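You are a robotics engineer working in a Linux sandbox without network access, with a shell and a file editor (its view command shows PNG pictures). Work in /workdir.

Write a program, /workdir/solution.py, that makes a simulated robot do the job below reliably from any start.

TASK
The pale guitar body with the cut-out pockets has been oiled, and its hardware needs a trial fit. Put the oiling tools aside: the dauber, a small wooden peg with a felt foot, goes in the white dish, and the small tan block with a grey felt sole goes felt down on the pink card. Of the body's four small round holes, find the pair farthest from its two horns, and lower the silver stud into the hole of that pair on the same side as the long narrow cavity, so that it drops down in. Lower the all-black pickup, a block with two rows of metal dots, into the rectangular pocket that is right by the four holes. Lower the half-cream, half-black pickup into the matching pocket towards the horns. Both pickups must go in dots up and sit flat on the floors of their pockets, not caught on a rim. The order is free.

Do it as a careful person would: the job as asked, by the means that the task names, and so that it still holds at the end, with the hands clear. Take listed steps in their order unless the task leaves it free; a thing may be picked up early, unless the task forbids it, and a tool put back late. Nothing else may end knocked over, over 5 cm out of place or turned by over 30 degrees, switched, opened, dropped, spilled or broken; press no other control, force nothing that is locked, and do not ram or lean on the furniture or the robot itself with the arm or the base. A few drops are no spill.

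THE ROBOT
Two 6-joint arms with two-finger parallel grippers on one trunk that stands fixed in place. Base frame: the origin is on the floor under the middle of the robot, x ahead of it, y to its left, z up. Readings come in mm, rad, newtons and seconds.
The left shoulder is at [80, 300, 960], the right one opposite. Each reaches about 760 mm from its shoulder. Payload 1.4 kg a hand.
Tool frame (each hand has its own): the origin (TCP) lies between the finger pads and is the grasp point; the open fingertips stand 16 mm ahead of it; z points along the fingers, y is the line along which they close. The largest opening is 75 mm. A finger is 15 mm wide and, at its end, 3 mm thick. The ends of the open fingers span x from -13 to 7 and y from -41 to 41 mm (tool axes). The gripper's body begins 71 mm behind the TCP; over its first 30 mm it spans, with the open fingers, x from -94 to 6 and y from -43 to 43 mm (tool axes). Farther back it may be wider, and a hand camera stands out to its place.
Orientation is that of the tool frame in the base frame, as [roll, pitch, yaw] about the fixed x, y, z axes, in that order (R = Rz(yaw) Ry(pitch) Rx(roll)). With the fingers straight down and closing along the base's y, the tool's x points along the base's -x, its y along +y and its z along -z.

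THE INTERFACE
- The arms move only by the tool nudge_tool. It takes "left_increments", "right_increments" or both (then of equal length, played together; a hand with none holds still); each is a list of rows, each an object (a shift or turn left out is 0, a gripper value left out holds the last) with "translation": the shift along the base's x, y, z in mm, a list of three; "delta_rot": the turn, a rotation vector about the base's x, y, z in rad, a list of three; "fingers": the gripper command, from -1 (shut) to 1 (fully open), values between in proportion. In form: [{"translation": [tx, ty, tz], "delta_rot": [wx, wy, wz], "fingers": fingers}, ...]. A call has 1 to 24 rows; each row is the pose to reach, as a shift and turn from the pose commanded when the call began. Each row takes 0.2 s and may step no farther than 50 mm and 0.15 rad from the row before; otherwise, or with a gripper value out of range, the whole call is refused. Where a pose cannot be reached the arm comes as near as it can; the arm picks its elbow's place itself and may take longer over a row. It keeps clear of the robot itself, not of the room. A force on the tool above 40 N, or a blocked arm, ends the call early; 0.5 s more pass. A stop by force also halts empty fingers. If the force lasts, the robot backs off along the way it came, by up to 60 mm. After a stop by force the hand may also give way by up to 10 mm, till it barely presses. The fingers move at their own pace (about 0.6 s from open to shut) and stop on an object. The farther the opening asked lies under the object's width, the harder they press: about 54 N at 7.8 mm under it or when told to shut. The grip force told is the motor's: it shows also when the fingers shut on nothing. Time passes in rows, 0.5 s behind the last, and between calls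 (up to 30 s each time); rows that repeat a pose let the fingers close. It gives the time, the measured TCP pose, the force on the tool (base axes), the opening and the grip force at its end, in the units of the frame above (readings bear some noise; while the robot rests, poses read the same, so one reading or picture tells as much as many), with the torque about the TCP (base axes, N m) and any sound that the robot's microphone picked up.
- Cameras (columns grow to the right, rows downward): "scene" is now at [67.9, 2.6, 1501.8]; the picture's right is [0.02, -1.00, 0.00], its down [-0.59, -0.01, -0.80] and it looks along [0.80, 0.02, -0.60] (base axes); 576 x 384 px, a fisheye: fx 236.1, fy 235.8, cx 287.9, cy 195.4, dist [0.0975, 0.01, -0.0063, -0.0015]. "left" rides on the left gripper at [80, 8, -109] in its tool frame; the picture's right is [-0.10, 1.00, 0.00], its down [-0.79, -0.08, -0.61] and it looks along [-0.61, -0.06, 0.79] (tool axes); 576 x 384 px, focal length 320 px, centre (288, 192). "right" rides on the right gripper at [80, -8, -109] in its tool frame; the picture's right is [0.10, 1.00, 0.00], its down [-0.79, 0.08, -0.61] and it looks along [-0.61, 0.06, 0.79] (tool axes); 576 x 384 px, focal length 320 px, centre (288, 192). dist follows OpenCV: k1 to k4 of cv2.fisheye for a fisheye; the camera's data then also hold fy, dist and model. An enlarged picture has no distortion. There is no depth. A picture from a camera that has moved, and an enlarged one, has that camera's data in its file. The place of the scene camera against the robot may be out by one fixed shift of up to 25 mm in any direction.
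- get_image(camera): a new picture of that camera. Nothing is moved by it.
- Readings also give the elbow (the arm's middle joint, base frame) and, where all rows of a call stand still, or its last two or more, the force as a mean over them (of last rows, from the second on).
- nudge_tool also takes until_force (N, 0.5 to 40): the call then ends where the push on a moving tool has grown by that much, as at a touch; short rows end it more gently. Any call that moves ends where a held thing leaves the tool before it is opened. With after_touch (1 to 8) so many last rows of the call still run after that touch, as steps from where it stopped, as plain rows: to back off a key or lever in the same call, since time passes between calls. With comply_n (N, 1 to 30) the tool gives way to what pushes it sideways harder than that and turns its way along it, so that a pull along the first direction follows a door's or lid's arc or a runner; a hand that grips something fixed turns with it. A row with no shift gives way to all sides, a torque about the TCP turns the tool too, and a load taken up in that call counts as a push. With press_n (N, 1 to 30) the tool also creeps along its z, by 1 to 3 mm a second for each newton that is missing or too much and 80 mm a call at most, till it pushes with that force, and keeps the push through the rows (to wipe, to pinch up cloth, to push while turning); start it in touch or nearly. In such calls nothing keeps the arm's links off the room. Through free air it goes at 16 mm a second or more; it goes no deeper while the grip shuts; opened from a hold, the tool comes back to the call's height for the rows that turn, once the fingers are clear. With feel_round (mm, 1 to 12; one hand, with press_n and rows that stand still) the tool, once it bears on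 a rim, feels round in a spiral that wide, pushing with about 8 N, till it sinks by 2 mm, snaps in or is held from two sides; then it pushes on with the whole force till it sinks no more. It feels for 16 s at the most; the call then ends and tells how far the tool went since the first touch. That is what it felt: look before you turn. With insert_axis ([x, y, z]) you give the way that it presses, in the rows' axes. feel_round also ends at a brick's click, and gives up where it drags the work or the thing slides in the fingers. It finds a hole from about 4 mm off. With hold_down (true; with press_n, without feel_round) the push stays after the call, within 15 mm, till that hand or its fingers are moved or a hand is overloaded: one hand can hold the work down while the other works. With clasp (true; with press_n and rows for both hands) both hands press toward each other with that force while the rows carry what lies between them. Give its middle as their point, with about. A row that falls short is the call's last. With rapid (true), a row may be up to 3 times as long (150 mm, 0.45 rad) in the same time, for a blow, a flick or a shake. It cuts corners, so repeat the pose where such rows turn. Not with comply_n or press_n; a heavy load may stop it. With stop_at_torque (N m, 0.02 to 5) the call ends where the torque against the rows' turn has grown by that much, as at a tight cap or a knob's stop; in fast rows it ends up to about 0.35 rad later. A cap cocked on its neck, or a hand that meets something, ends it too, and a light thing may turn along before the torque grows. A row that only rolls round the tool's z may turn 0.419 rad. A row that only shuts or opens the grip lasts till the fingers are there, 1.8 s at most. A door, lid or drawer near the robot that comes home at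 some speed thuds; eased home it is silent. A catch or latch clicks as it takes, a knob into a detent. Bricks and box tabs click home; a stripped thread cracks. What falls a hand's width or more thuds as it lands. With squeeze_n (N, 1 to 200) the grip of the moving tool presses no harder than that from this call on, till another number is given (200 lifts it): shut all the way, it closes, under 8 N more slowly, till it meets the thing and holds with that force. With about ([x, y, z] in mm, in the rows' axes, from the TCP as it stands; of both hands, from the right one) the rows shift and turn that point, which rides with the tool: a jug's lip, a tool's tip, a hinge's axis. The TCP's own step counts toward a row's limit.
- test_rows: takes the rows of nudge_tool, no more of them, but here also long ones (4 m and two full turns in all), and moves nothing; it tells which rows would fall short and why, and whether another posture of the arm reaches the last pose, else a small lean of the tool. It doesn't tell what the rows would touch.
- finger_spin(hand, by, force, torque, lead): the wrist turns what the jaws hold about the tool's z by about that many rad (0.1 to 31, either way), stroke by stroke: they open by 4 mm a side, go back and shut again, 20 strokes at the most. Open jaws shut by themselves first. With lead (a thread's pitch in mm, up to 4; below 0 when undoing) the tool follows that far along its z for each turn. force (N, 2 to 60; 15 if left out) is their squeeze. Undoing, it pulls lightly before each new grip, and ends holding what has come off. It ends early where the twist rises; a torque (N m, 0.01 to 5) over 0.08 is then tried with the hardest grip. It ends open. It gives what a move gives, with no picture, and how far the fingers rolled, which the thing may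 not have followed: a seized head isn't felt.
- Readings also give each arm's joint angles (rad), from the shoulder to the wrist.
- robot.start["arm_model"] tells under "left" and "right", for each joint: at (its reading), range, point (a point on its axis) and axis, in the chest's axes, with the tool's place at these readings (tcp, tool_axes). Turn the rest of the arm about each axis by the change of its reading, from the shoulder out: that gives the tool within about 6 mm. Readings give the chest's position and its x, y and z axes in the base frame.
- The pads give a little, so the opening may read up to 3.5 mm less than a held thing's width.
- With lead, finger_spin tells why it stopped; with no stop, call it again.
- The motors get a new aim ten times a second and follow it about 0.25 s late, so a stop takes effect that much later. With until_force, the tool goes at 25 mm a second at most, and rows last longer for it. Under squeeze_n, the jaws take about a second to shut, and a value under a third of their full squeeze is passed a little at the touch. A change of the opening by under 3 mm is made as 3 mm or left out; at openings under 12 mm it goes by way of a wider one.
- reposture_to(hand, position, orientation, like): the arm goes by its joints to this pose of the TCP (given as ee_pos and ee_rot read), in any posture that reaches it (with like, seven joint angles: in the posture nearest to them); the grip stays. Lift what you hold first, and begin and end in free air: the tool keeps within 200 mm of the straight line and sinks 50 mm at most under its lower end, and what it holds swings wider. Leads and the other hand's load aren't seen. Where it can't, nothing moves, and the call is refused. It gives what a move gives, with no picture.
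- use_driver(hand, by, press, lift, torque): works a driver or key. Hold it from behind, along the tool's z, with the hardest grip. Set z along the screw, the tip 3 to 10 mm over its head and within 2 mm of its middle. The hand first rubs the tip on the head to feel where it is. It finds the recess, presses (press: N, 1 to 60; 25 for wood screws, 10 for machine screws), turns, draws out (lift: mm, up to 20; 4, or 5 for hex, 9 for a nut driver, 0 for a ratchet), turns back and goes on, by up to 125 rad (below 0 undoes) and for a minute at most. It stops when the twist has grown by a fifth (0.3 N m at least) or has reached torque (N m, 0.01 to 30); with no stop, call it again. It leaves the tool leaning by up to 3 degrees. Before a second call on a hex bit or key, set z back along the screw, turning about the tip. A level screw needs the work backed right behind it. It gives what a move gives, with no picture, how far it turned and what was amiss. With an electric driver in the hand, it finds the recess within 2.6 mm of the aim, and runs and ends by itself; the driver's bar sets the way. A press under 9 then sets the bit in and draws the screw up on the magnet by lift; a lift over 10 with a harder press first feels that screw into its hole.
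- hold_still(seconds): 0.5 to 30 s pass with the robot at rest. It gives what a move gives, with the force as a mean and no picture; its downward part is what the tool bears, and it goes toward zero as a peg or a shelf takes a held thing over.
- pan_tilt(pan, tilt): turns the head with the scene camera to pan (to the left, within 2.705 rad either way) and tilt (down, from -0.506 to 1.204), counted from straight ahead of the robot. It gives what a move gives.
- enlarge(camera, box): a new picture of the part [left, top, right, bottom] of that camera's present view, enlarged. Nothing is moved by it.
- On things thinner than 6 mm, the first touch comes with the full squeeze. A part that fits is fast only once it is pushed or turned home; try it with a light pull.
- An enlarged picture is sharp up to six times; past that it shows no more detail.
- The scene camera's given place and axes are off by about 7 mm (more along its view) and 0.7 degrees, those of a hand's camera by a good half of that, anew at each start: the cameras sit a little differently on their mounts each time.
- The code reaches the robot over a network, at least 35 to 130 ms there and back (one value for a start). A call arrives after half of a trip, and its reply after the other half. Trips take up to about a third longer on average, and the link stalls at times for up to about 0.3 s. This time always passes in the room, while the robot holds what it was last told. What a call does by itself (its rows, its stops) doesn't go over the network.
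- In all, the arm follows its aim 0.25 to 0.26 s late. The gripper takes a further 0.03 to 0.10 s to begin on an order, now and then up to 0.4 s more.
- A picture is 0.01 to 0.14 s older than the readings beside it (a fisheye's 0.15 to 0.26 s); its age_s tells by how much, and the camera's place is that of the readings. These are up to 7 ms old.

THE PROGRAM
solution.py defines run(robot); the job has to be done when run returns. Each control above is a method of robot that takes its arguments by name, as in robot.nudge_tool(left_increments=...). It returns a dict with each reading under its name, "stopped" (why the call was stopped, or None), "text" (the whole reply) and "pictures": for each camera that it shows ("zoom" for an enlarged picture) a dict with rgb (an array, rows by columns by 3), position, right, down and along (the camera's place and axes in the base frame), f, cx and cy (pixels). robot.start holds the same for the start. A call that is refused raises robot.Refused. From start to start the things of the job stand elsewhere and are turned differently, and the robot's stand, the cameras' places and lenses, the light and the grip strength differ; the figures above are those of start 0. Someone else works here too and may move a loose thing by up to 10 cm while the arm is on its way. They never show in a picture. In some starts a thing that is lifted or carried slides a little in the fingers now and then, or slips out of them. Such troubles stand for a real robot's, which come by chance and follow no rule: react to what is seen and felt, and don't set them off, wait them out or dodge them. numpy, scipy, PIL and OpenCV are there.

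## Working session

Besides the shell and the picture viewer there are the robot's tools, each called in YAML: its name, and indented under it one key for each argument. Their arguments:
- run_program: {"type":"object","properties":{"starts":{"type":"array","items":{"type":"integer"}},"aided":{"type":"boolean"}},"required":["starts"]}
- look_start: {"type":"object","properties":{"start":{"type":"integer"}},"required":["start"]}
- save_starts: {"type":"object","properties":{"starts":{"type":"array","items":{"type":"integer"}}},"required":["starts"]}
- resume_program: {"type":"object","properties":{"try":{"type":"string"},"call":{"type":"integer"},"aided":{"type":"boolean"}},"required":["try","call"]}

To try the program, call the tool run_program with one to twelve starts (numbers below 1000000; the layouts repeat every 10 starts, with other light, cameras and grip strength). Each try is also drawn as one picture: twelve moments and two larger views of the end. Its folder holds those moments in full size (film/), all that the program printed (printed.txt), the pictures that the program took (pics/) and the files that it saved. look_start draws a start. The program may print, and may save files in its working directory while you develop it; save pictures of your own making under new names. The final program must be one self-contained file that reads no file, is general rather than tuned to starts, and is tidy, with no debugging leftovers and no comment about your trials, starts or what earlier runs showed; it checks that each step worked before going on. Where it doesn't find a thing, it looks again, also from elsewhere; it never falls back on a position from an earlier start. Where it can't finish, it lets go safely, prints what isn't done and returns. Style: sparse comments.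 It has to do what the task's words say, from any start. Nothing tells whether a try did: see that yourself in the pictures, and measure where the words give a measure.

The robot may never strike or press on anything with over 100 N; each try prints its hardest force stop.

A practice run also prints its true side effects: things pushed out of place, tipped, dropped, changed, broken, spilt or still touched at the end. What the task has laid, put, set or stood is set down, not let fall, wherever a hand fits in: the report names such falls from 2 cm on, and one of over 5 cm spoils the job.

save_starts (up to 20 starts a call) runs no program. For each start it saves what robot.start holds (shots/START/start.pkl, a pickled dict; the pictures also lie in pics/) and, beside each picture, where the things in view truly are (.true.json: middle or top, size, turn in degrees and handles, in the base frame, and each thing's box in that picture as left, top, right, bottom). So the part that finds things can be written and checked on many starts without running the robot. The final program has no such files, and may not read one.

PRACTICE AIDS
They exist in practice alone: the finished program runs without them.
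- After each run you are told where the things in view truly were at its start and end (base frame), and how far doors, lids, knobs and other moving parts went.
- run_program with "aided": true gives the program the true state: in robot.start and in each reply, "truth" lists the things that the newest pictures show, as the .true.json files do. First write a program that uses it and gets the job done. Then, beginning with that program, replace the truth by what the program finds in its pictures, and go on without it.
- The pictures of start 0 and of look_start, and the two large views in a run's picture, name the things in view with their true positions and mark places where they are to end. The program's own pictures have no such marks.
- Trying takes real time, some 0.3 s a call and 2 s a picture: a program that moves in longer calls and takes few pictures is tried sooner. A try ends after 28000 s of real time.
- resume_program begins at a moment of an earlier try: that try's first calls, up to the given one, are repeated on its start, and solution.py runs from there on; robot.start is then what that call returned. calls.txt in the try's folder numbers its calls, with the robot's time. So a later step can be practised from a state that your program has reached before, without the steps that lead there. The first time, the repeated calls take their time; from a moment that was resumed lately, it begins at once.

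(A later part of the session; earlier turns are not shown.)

```bash
cd /workdir; cat dev/parts/e_arm.py dev/parts/f_world.py
```

```text
# ---------------------------------------------------------------- the arms

PAD = np.array([-1.5, 0, 7.0])  # the middle of the pads' ends, where things are taken


def finger_edges(gap):
    points, directions = [], []
    for side in (1, -1):
        line = FINGER * [1, side, 1] + [0, side * gap / 2, 0]
        for a, b, count in zip(line, line[1:], (12, 12, 2, 5, 12)):
            points.append(np.linspace(a + 0.15 * (b - a), b - 0.15 * (b - a), count))
            directions.append(np.tile(-side * unit(b - a), (count, 1)))
    points = np.vstack(points)
    return points, np.vstack(directions), np.tile(LIGHTER, (len(points), 1)).astype(float)


def hand_solids(gap):
    """The fingers and the gripper's body as convex solids in the tool's frame."""
    tip = np.vstack([FINGER[1:], [[-6, 2.8, 15.6], [-27, 6, -12], [6, 0, -12]]])
    root = np.vstack([FINGER[[0, 1, 5]], [[6, 0, -12], [6, 0, -71], [6, 25, -71], [-60, 0, -71], [-60, 25, -71]]])
    fingers = [part * [1, side, 1] + [0, side * gap / 2, 0] for side in (1, -1) for part in (tip, root)]
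    return fingers + [box((-94, 6), (-43, 43), (-101, -71))]


class Arm:
    """One arm. The world's frame is the one the head camera sees; the arm learns how its readings differ from it."""

    UPPER, FORE, WRIST = 264.0, 252.2, 74.0
    WRIST_CENTRE = np.array([-43.6, 0, -166.5])
    # Errors: the base's twist, joints two to five, droop with reach, the tool's twist, and a twist that holds nearby.
    PRIOR = spread([15, 15, 4], np.array([0.3, 0.3, 1.0]) * DEG, np.array([0.4, 0.5, 2, 1.8, 0.2]) * DEG,
                   [3] * 3, np.array([1.5, 1.5, 3.5]) * DEG, [2] * 3, [0.3 * DEG] * 3)
    BANDS = np.array([5, 10, 7, 6, 5, 4.5]) / 1000  # how far each joint trails its aim through friction and play
    PLAY = 0.0025  # the first joint's share of that which its reading does not show
    STIFFNESS = np.array([80, 80, 80, 10, 10, 10]) * 1000.0  # of the joints' drives, N mm per rad
    FLEX = 0.45  # mm per N by which the readings sink under a push while the tool stands still

    def __init__(self, robot, side):
        self.robot, self.side, self.state = robot, side, robot.start
        self.sign = 1 if side == "left" else -1
        self.shoulder = np.array([60.0, 300.0 * self.sign, 960.0])
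        self.lens = View(robot.start["pictures"][side])
        self.told_mount = self.mount = inv(self.reading) @ self.lens.told
        self.error, self.cov = np.zeros(len(self.PRIOR)), self.PRIOR.copy()
        self.last_look = self.reading
        self.slack, self.play = np.zeros(6), 0.0
        self.calibrated = False
        self.held = self.hold = self.first_hold = None

    @property
    def reading(self):
        axes = Rotation.from_euler("xyz", self.state[self.side + "_ee_rot"]).as_matrix()
        return pose(self.state[self.side + "_ee_pos"], axes)

    @property
    def gap(self):
        return self.state[self.side + "_finger_gap"]

    @property
    def swing(self):
        """The first joint's turn to the left; the two arms count it in mirrored ways."""
        return -self.sign * self.state[self.side + "_joint angles"][0]

    @property
    def tool(self):
        return self.corrected(self.reading)

    def azimuth(self, point):
        return bearing(point[:2] - self.shoulder[:2])

    def posture(self, reading):
        """Places and axes of the joints, and how much room the tightest of them has left (rad)."""
        centre = apply(reading, self.WRIST_CENTRE)
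        azimuth = self.azimuth(centre)
        out, across = np.array([np.cos(azimuth), np.sin(azimuth), 0]), np.array([-np.sin(azimuth), np.cos(azimuth), 0])
        fingers = reading[:3, 2]
        link = unit(fingers - (fingers @ across) * across)
        shoulder, wrist = self.shoulder + 20 * out, centre - self.WRIST * link
        span = np.linalg.norm(wrist - shoulder)
        straight = (span ** 2 - self.UPPER ** 2 - self.FORE ** 2) / (2 * self.UPPER * self.FORE)
        bend = np.arccos(np.clip(straight, -1, 1))
        upper = np.arctan2((wrist - shoulder) @ out, wrist[2] - shoulder[2]) - bend * self.FORE / (self.UPPER + self.FORE)
        elbow = shoulder + self.UPPER * (np.sin(upper) * out + np.cos(upper) * UP)
        pitch = wrap(np.arctan2(link @ out, link[2]) - upper - bend) - 0.24
        hinge = np.cross(across, link)
        roll = np.arctan2(hinge @ reading[:3, 1], hinge @ reading[:3, 0])
        room = min(bend - 0.25 - 5 * max(straight - 1, 0), 2.7 - bend, 4 * (1.51 - abs(pitch)), 2.0 - abs(roll),
                   1.35 - abs(np.arcsin(fingers @ across)), 2 * (upper + 0.6))
        return [(shoulder - 20 * out, UP), (shoulder, across), (elbow, across), (wrist, across), (centre, hinge),
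                (centre, fingers)], room

    def screws(self, reading):
        """The tool's twist for a unit turn of each joint, a row to the joint."""
        return np.array([np.r_[np.cross(axis, reading[:3, 3] - point), axis] for point, axis in self.posture(reading)[0]])

    def nearness(self, reading):
        twist = twist_between(self.last_look, reading)
        return np.exp(-(np.linalg.norm(twist[:3]) + 150 * np.linalg.norm(twist[3:])) / 250)

    def arrive(self, reading):
        """Lets the error that held near the last look fade on the way to this one."""
        fade = np.r_[np.ones(17), np.full(6, min(self.nearness(reading), 0.99))]
        self.error = fade * self.error
        self.cov = np.outer(fade, fade) * self.cov + (1 - fade ** 2) * self.PRIOR
        if self.nearness(reading) < 0.999:
            loose = self.screws(reading) * np.array([[1.2], [0.3], [0.3], [0.5], [2.5], [2.5]]) / 1000
            self.cov[17:, 17:] += loose.T @ loose
        self.last_look = reading

    def corrector(self, reading):
        """The tool's pose in the world at this reading, as a function of the errors."""
        screws, near = self.screws(reading), self.nearness(reading)
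        droop = screws[1] * (np.linalg.norm(reading[:2, 3] - self.shoulder[:2]) - 500) / 100

        def corrected(error):
            base = nudged(pose(self.shoulder), error[:6]) @ pose(-self.shoulder)
            twist = np.r_[self.play, error[6:10], 0] @ screws + error[10] * droop + near * error[17:]
            return base @ nudged(reading, twist) @ pose(error[11:14], error[14:17])
        return corrected

    def corrected(self, reading):
        return self.corrector(reading)(self.error)

    def reading_for(self, T):
        reading = T
        for _ in range(3):
            reading = reading @ inv(self.corrected(reading)) @ T
        return reading

    def room(self, T):
        base = nudged(pose(self.shoulder), self.error[:6]) @ pose(-self.shoulder)
        return self.posture(inv(base) @ T @ inv(pose(self.error[11:14], self.error[14:17])))[1]

    def eased(self, T):
        """T with the fingers tilted outward as far as it takes to be in reach."""
        azimuth = self.azimuth(T[:3, 3])
        tilts = [nudged(T, np.r_[0, 0, 0, np.sin(azimuth), -np.cos(azimuth), 0] * k * DEG) for k in range(25)]
        return max(tilts, key=lambda tilted: min(self.room(tilted), 0.2))

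    def above(self, T, height):
        """T raised and drawn back along the fingers' heading, which keeps it in reach."""
        return self.eased(pose(T[:3, 3] + height * (UP - 0.6 * T[:3, 2] * [1, 1, 0]), T[:3, :3]))

    def body(self, gap):
        """Points on the fingers, the gripper and the camera, in the tool's frame."""
        camera = apply(self.mount, box((-13, 0, 13), (-13, 13), (-28, -14, 0)))
        lines = [FINGER * [1, side, 1] + [0, side * gap / 2, 0] for side in (1, -1)]
        lines += [box([6], [side * gap / 2], (15, -71)) for side in (1, -1)]
        return np.vstack([camera, *hand_solids(gap), *(along(line, 5)[0] for line in lines)])

    def command(self, start, aims, gap=None):
        twists = [twist_between(start, aim) for aim in aims]
        rows = [{"translation": twist[:3].tolist(), "delta_rot": twist[3:].tolist()} for twist in twists]
        if gap is not None:
            rows = [dict(row, fingers=float(np.clip(gap / 37.5 - 1, -1, 1))) for row in rows]
        try:
            self.state = self.robot.nudge_tool(**{self.side + "_increments": rows})
        except self.robot.Refused as why:
            raise Failed(f"a move of the {self.side} arm was refused: {why}")

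    def aims(self, poses):
        """What to command for these readings so that each joint's slack is taken up on the way, and the slack then."""
        slack, aims = self.slack, []
        taken_up = slack @ self.screws(self.reading)
        for before, T in zip([self.reading] + poses, poses):
            screws = self.screws(T)
            limit = np.maximum(self.BANDS, np.abs(slack))
            slack = np.clip(slack + 4 * np.linalg.lstsq(screws.T, twist_between(before, T), rcond=1e-6)[0], -limit, limit)
            aims.append(nudged(T, slack @ screws - taken_up))
        return aims, slack

    def send(self, poses, gap=None):
        """Goes through these readings in one call, and learns from where it ends how much slack is taken up."""
        aims, slack = self.aims(poses)
        screws = self.screws(poses[-1])
        swing = self.swing
        self.command(self.reading, aims, gap)
        play = np.clip(self.play + swing - self.swing, -self.PLAY, self.PLAY)
        miss = twist_between(poses[-1], self.reading) + (play - self.play) * screws[0]
        doubt = spread(0.5 * self.BANDS) @ screws
        slack = slack - 0.7 * doubt @ np.linalg.solve(screws.T @ doubt + spread([0.7] * 3, [0.002] * 3), miss)
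        self.slack, self.play = np.clip(slack, -1.2 * self.BANDS, 1.2 * self.BANDS), play
        if self.state["stopped"]:
            raise Failed(f"the {self.side} arm was stopped: {self.state['stopped']}")

    def loaded(self, reading, force):
        """The aim at which the soft joints push straight down with this force while the tool stays at the reading."""
        aim, pads = reading, apply(reading, PAD)
        for (point, axis), stiffness in zip(self.posture(reading)[0][::-1], self.STIFFNESS[::-1]):
            aim = pose(point, axis * (axis @ np.cross(pads - point, -force * UP)) / stiffness) @ pose(-point) @ aim
        return aim

    def press(self, force, sink, approach=()):
        """Pushes straight down on what may give way by about that far, and eases off again where it got to.

        The approach, pairs of a reading and a force, is played first.
        """
        start, light = approach[-1] if approach else (self.reading, 0)
        ramp = np.minimum(np.arange(1, 12) / 8, 1)
        poses, forces = zip(*approach, *((raised(start, -s * sink), light + s * (force - light)) for s in ramp))
        aims, self.slack = self.aims(list(poses))
        lead = twist_between(poses[-1], aims[-1])
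        aims = [self.reading, *map(self.loaded, aims, forces)]
        for first in range(1, len(aims), 24):
            self.command(aims[first - 1], aims[first:first + 24])
            if self.state["stopped"]:  # a stop takes the push off by itself
                self.slack = np.zeros(6)
                return
        rest = nudged(raised(start, min(self.reading[2, 3] - start[2, 3] + self.FLEX * force, 0)), lead)
        self.command(aims[-1], [self.loaded(rest, s * force) for s in np.linspace(1, 0, 7)[1:]])

    def path(self, start, goal, step):
        """Readings between two, along an arc round the shoulder."""
        swing = wrap(self.azimuth(goal[:3, 3]) - self.azimuth(start[:3, 3]))

        def swung(T, angle):
            return pose(self.shoulder, angle * UP) @ pose(-self.shoulder) @ T
        twist = twist_between(start, swung(goal, -swing))
        radius = max(np.linalg.norm(T[:2, 3] - self.shoulder[:2]) for T in (start, goal))
        length = np.hypot(np.linalg.norm(twist[:3]), radius * swing)
        count = int(max(length / step, (np.linalg.norm(twist[3:]) + abs(swing)) / 0.085, 3)) + 1
        return [swung(nudged(start, s * twist), s * swing) for s in np.arange(1, count + 1) / count]

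    def travel(self, *goals, step=22, gap=None):
        poses = [self.reading]
        for goal in goals:
            poses += self.path(poses[-1], goal, step)
        for first in range(1, len(poses), 24):
            shift = twist_between(poses[first - 1], self.reading)
            self.send([nudged(T, shift) for T in poses[first:first + 24]], gap)

    def move(self, *goals, **options):
        self.travel(*map(self.reading_for, goals), **options)

    def settle(self, goal, across=1.0, height=1.5, angle=0.8 * DEG, tries=5):
        for _ in range(tries):
            miss = twist_between(self.tool, goal)
            if np.linalg.norm(miss[:2]) < across and abs(miss[2]) < height and np.linalg.norm(miss[3:]) < angle:
                return True
            self.move(nudged(self.tool, 0.8 * miss), step=8)
        return False

    def set_gap(self, gap):
        self.send([self.reading] * 2, gap)

    def check_grip(self):
        self.state = self.robot.hold_still(seconds=1.0)
        if self.held and self.gap < 2.5:
            print(f"the {self.held.name} slipped out of the fingers")
            self.held.T = self.held = None

    def park(self):
        self.travel(pose((300, 560 * self.sign, 1100), hand_axes(48 * DEG * self.sign, 35 * DEG)))


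# ---------------------------------------------------------------- what stands where

class World:
    """The bench as the head camera and the hand cameras see it."""

    CORNER, CELLS = np.array([320.0, -740.0]), (300, 740)  # the mapped area, 2 mm to the cell

    def __init__(self, robot):
        self.robot = robot
        self.things = make_things()
        self.dish = self.things[5]
        self.guitar = self.lens = self.plan = None
        self.eye_error = np.eye(4)
        cells = np.indices(self.CELLS).transpose(1, 2, 0)
        self.grid = np.dstack([self.CORNER + 2.0 * cells, np.full(self.CELLS, BENCH)])

    def ground(self, points):
        cell = np.clip(apply(inv(self.guitar), points)[..., :2] + 250.5, 0, 499).astype(int)
        return RELIEF[cell[..., 0], cell[..., 1]]

    def heights(self, margin, but=None):
        """Height map of the guitar and the known things, widened by the margin."""
        heights = self.ground(self.grid)
        for thing in self.things:
            if thing.T is not None and thing is not but:
                points = apply(thing.T, thing.shape.points)
                corners = ((points[:, :2] - self.CORNER)[:, ::-1] / 2).round().astype(np.int32)
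                patch = cv2.fillConvexPoly(np.zeros_like(heights), cv2.convexHull(corners), points[:, 2].max())
                heights = np.maximum(heights, patch)
        return widened(heights, margin / 2)

    def cell(self, points):
        cell = np.clip((points[..., :2] - self.CORNER) / 2 + 0.5, 0, np.array(self.CELLS) - 1).astype(int)
        return cell[..., 0], cell[..., 1]

    def clearance(self, heights, points):
        return (points[..., 2] - heights[self.cell(points)]).min()
< truncated lines 295-296 >
... view, T):
        tall = [apply(thing.T, thing.shape.points) for thing in self.things if thing.T is not None]
        hidden = view.cover([apply(T @ inv(self.guitar), points) for points in tall if points[:, 2].max() > TOP + 3])
        return Edges(view, T, *GUITAR_EDGES, hidden)

    def model(self, thing, near):
        """A thing's edges, less those that the guitar or other things hide while it stands near that pose."""
        def edges(view, T):
            points, directions, shades = thing.shape.outline(view, T)
            camera = T @ inv(near)
            eye, at = inv(camera)[:3, 3], apply(near, points)
            rays = at[:, None] + unit(eye - at)[:, None] * np.arange(5.0, 120, 4)[:, None]
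            seen = (self.ground(rays) < rays[..., 2] + 1).all(1)
            if self.dish.T is not None and thing is not self.dish:
                wall = np.abs(np.linalg.norm(rays[..., :2] - self.dish.T[:2, 3], axis=2) - 35) < 3
                seen &= ~(wall & (rays[..., 2] < BENCH + DISH_HEIGHT)).any(1)
            distance = np.linalg.norm((near[:3, 3] - eye)[:2])
            before = [apply(camera @ other.T, other.shape.points) for other in self.things
                      if other.T is not None and other is not thing and other.grips
                      and (np.linalg.norm((other.T[:3, 3] - eye)[:2]) < distance - 15 or other.T[2, 3] > near[2, 3] + 1)]
            return Edges(view, T, points[seen], directions[seen], shades[seen], view.cover(before))
        return edges

    # ---- head camera

    def aim_head(self, pan):
        self.robot.pan_tilt(pan=pan, tilt=0.8)
        self.lens = self.robot.get_image(camera="scene")["pictures"]["scene"]

    def head_view(self, centre, reach):
        """Enlarged picture of the head camera round a point."""
        lens = self.lens
        eye = View(lens).told @ self.eye_error
        seen = apply(inv(eye), centre)
        K = np.array([[lens["f"], 0, lens["cx"]], [0, lens["fy"], lens["cy"]], [0, 0, 1]])
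        middle = cv2.fisheye.distortPoints((seen[:2] / seen[2]).reshape(1, 1, 2), K, np.array(lens["dist"]))[0, 0]
        half = max(1.05 * lens["f"] * reach / np.linalg.norm(seen), 36)
        middle = np.clip(middle, half, np.array(lens["rgb"].shape[1::-1]) - half)
        reply = self.robot.enlarge(camera="scene", box=[int(v) for v in np.r_[middle - half, middle + half]])
        return View(reply["pictures"]["zoom"])

    def take_tiles(self):
        return [self.head_view(np.array([580.0, y, BENCH]), 270) for y in (-150, 150, -480, 480)]

    def plan_view(self, tiles):
        """The tiles joined into one picture that looks straight down, a millimetre of bench to the pixel."""
        eye = tiles[0].told @ self.eye_error
        rows, columns = np.indices((2 * self.CELLS[0] + 60, 2 * self.CELLS[1]))
        points = np.dstack([self.CORNER[0] + rows, self.CORNER[1] + columns, np.full(rows.shape, BENCH)])
        seen = apply(inv(eye), points)
        total, weights = 0, 1e-6
        for tile in tiles:
            pixels = tile.pixels(seen)
            weight = np.clip(np.minimum(pixels, tile.size - 1 - pixels).min(-1), 0, None)[..., None] ** 4
            total, weights = total + weight * tile.sample(tile.rgb, pixels), weights + weight
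        cy, cx = eye[:2, 3] - self.CORNER + 0.5
        view = View({"rgb": total / weights + 0.5, "f": eye[2, 3] - BENCH, "cx": cx, "cy": cy, "position": eye[:3, 3],
                     "right": [0, 1, 0], "down": [1, 0, 0], "along": [0, 0, -1]})
        logs = np.log(cv2.GaussianBlur(view.rgb.astype(np.float32), (0, 0), 0.8) + 8)
        tint = np.dstack([logs[..., 1], logs[..., 0] - logs[..., 1], logs[..., 2] - logs[..., 1]])
        view.tint = tint - np.median(tint[140:420:4, 140:-140:4], (0, 1))
        return view

    def match_guitar(self, plan):
        """Rough pose of the guitar, from sliding and turning its outline over the plan view."""
        cells = self.grid[::2, ::2] + [0, 0, TOP - BENCH]
        light = plan.sample(cv2.GaussianBlur(plan.tint[..., 0], (0, 0), 4), plan.pixels(apply(inv(plan.told), cells)))
        slope = np.dstack(np.gradient(light))
        slope = cv2.GaussianBlur(slope / (np.linalg.norm(slope, axis=2, keepdims=True) + 0.03), (0, 0), 1.2)
        slope = np.pad(slope, ((60, 60), (60, 60), (0, 0)))
        matches = []
        for yaw in np.arange(0, 360, 4) * DEG:
            points, directions = (part @ turn(yaw * UP).T for part in GUITAR_EDGES[:2])
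            pattern = np.zeros((121, 121, 2), np.float32)
            np.add.at(pattern, tuple((points[:, :2].T / 4 + 60.5).astype(int)), np.cross(directions, UP)[:, :2])
            merit = cv2.matchTemplate(slope, pattern, cv2.TM_CCORR)
            matches.append((merit.max(), pose(cells[np.unravel_index(merit.argmax(), merit.shape)], yaw * UP)))
        return max(matches, key=lambda match: match[0])[1]

    def survey(self):
        """Looks over the whole bench. The guitar, level and of known size, also corrects the camera's place."""
        tiles = self.take_tiles()
        eye = tiles[0].told @ self.eye_error
        camera, shift = (1, 3) if self.plan is None else (0.02, 10)
        prior = spread([20 * camera] * 3, [0.7 * DEG * camera] * 3, [shift, shift, 0.01, 1e-5, 1e-5, 4 * DEG])
        for anew in (self.plan is None, True):
            if anew:
                self.guitar = self.match_guitar(self.plan_view(tiles))
            found = fit(tiles[:2], self.guitar_model, lambda x: inv(nudged(eye, x[:6])) @ nudged(self.guitar, x[6:]),
                        prior, [14, 14, 10, 10, 8, 6, 4, 3, 2])
            if found.share > 0.7:
                break
        else:
            raise Failed("the guitar body is not to be seen")
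        self.eye_error = inv(tiles[0].told) @ nudged(eye, found.x[:6])
        self.guitar = nudged(self.guitar, found.x[6:])
        self.plan = self.plan_view(tiles)

    def candidates(self, thing, count):
        """Poses at which the plan view has the thing's colours, the likeliest first."""
        plan, step = self.plan, 1 if thing.foot < 10 else 2
        likeness = {tint: np.exp(-0.5 * (((plan.tint - np.float32(TINTS[tint][0])) / np.float32(TINTS[tint][1])) ** 2).sum(2))
                    for _, tint, _ in thing.probes}
        spots = np.dstack([self.grid[..., :2], widened(self.ground(self.grid), thing.foot / 2)])[::step, ::step]
        seen = apply(inv(plan.told), spots).astype(np.float32)
        turns = [turn(yaw * UP) for yaw in np.arange(0, max(thing.period, DEG), 15 * DEG)]
        merit = np.zeros((len(turns), *spots.shape[:2]), np.float32)
        for (k, R), (points, tint, weight) in itertools.product(enumerate(turns), thing.probes):
            for offset in np.float32(points @ R.T @ plan.told[:3, :3]):
                merit[k] += weight / len(points) * plan.sample(likeness[tint], plan.pixels(seen + offset))
        best, found = merit.max(0), []
        for _ in range(count):
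            at = np.unravel_index(best.argmax(), best.shape)
            found.append((best[at], pose(spots[at], turns[merit[(slice(None), *at)].argmax()])))
            best[np.linalg.norm(spots[..., :2] - spots[at][:2], axis=2) < 20] = -1
        return found

    def refine(self, thing, T, view, eye, reach=6):
        """The thing's pose on its support near T, and the share of its edges that the view shows there."""
        scale = view.f / np.linalg.norm(T[:3, 3] - eye[:3, 3])
        prior = spread([reach, reach, 0.1], [1e-4, 1e-4, 8 * DEG if thing.period else 1e-4])
        found = fit([view], self.model(thing, T), lambda x: inv(eye) @ nudged(T, x), prior, [6, 6, 4, 4, 3, 2],
                    (int(reach * scale) + 2, 2))
        return nudged(T, found.x), found.share * (found.hits > 12)

    def inspect(self, thing, T):
        view = self.head_view(T[:3, 3], 90)
        return self.refine(thing, T, view, view.told @ self.eye_error)

    def search(self, thing):
        rated = []
        for merit, T in self.candidates(thing, 5):
            T, share = self.refine(thing, T, self.plan, self.plan.told)
            if merit > 0.2 and share > 0.4:
                rated.append((merit + 2 * share, T))
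        rated.sort(key=lambda entry: -entry[0])
        return self.confirm(thing, [T for _, T in rated], 0.6)

    def confirm(self, thing, guesses, least=0.7):
        """Sets the thing's pose by the first guess that a close look bears out."""
        thing.T = None
        for guess in guesses:
            T, share = self.inspect(thing, guess)
            if share > least:
                thing.T = T
                return True
        return False

    def review(self, seats):
        """Finds each thing where it was or belongs, else anywhere on the bench, also with the head turned aside."""
        missing = list(self.things)
        for pan in (0.0, 0.3, -0.3):
            self.aim_head(pan)
            try:
                self.survey()
            except Failed as why:
                print(why)
                continue
            for thing in list(missing):
                guesses = [thing.T] if thing.T is not None else []
                seat = [self.guitar @ seats[thing]] if thing in seats else []
                if self.confirm(thing, guesses) or self.search(thing) or self.confirm(thing, seat):
                    missing.remove(thing)
            if not missing:
                break
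        for thing in missing:
            print(f"the {thing.name} is not to be seen")
            thing.T = None

    # ---- hand cameras

    def hand_view(self, arm, points=None):
        """A picture of the hand's camera, enlarged round the points if there are any."""
        if points is None:
            view = View(self.robot.get_image(camera=arm.side)["pictures"][arm.side])
        else:
            pixels = arm.lens.pixels(apply(inv(arm.tool @ arm.mount), points))
            low, high = pixels.min(0), pixels.max(0)
            half = arm.lens.size / 2 * np.clip(((high - low + 36) / arm.lens.size).max(), 0.2, 1)
            middle = np.clip((low + high) / 2, half, arm.lens.size - half)
            reply = self.robot.enlarge(camera=arm.side, box=[int(v) for v in np.r_[middle - half, middle + half]])
            view = View(reply["pictures"]["zoom"])
        view.hidden = view.cover([apply(inv(arm.mount), solid) for solid in hand_solids(arm.gap)], int(view.f / 120))
        return view

    def sight(self, arm, views, model, T, prior, reach):
        """Fits a model standing near T together with the arm's errors. Returns its pose, or None if it isn't there."""
        reading = views[0].told @ inv(arm.told_mount)
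        arm.arrive(reading)
        corrected, screws, n = arm.corrector(reading), arm.screws(reading), len(arm.error)

        def search(cov, twist):
            return best_fit(views, model, lambda x: inv(corrected(arm.error + x[:n]) @ arm.mount) @ nudged(T, x[n:]),
                            block_diag(cov, prior), (reach, 3), np.r_[np.zeros(n - 6), twist, np.zeros(6)])
        found = search(arm.cov, np.zeros(6))
        if found.share < 0.7:  # the wrist may have settled otherwise than it reads
            loose = screws * np.array([[0.2], [0.2], [0.3], [1.5], [1], [1]]) * DEG
            cov = arm.cov + block_diag(np.zeros((n - 6, n - 6)), loose.T @ loose + spread([3] * 3, [0] * 3))
            roll = np.r_[0, 0, 0, views[0].told[:3, 2]]
            twists = np.outer((0, 2, -2), screws[3]) if arm.calibrated else np.outer((3, -3, 6, -6), roll)
            other = max((search(cov, twist * DEG) for twist in twists), key=lambda result: result.hits)
            found = other if other.hits > 1.1 * found.hits else found
        if found.share < 0.55 or found.hits < 25:
            return None
        arm.error, arm.cov = arm.error + found.x[:n], found.cov[:n, :n]
        return nudged(T, found.x[n:])

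    def sight_guitar(self, arm, views, reach=18):
        prior = spread([0.2] * 3, [0.05 * DEG] * 3)
        return self.sight(arm, views, self.guitar_model, self.guitar, prior, reach) is not None

    def sight_thing(self, arm, thing, view, reach):
        prior = spread([reach / 2, reach / 2, 0.5], [0.2 * DEG, 0.2 * DEG, 6 * DEG if thing.period else 1e-4])
        distance = np.linalg.norm(thing.T[:3, 3] - (arm.tool @ arm.mount)[:3, 3])
        T = self.sight(arm, [view], self.model(thing, thing.T), thing.T, prior, int(reach * view.f / distance))
        if T is not None:
            thing.T = pose([*T[:2, 3], thing.T[2, 3]], turn_between(thing.T, T)[2] * UP) @ pose(rot=thing.T[:3, :3])
        return T is not None

    def sight_held(self, arm, view):
        """Measures how the thing lies in the fingers: between the pads it can only slide and swing."""
        thing, pivot = arm.held, pose(PAD)
        own = inv(pivot) @ arm.first_hold
        prior = spread([2, 0.5, 2], np.array([1.2, 2, 1.2]) * DEG)
        model = self.model(thing, arm.tool @ arm.hold)
        found = max((best_fit([view], model, lambda x: inv(arm.mount) @ nudged(pivot, x) @ own, prior,
                              (int(8 * view.f / 140), 3), twist_between(pivot, hold @ inv(own)))
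                     for hold in (arm.hold, arm.first_hold)), key=lambda result: result.hits)
        if found.share < 0.5 or found.hits < 25:
            raise Failed(f"the {thing.name} does not lie in the fingers as it should")
        arm.hold = nudged(pivot, found.x) @ own
        thing.T = arm.tool @ arm.hold

    def sight_seated(self, arm, thing, play):
        """Measures how high and how level a thing lies in an opening that leaves it so much play."""
        view = self.hand_view(arm, apply(thing.T, 1.3 * thing.shape.points))
        self.sight_guitar(arm, [self.hand_view(arm), view])
        prior = spread([play, play, 3], [play * DEG] * 3)
        thing.T = self.sight(arm, [view], self.model(thing, thing.T), thing.T, prior, int(view.f / 30))

    def calibrate(self, arm):
        """Finds the hand's camera against its own fingers, then the arm's errors against the guitar."""
        offset = self.guitar[:3, 3] - arm.shoulder
        at = arm.shoulder + unit(offset * [1, 1, 0]) * min(np.linalg.norm(offset[:2]) - 150, 470)
        for height in (110, 80, 140):
            arm.move(arm.eased(pose([*at[:2], TOP + height], hand_axes(arm.azimuth(at), 25 * DEG))), gap=75)
            view = self.hand_view(arm)
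            hidden, view.hidden = view.hidden, np.zeros_like(view.hidden)
            edges = finger_edges(arm.gap)
            found = fit([view], lambda v, T: Edges(v, T, *edges), lambda x: inv(nudged(arm.told_mount, x)),
                        spread([5] * 3, [0.4 * DEG] * 3), [20, 20, 14, 10, 8, 6, 4, 3, 2], (20, 2))
            if found.share > 0.6:
                arm.mount, view.hidden = nudged(arm.told_mount, found.x), hidden
                if self.sight_guitar(arm, [view], 66):
                    arm.calibrated = True
                    return
        raise Failed(f"the {arm.side} hand's camera does not find its bearings")
```

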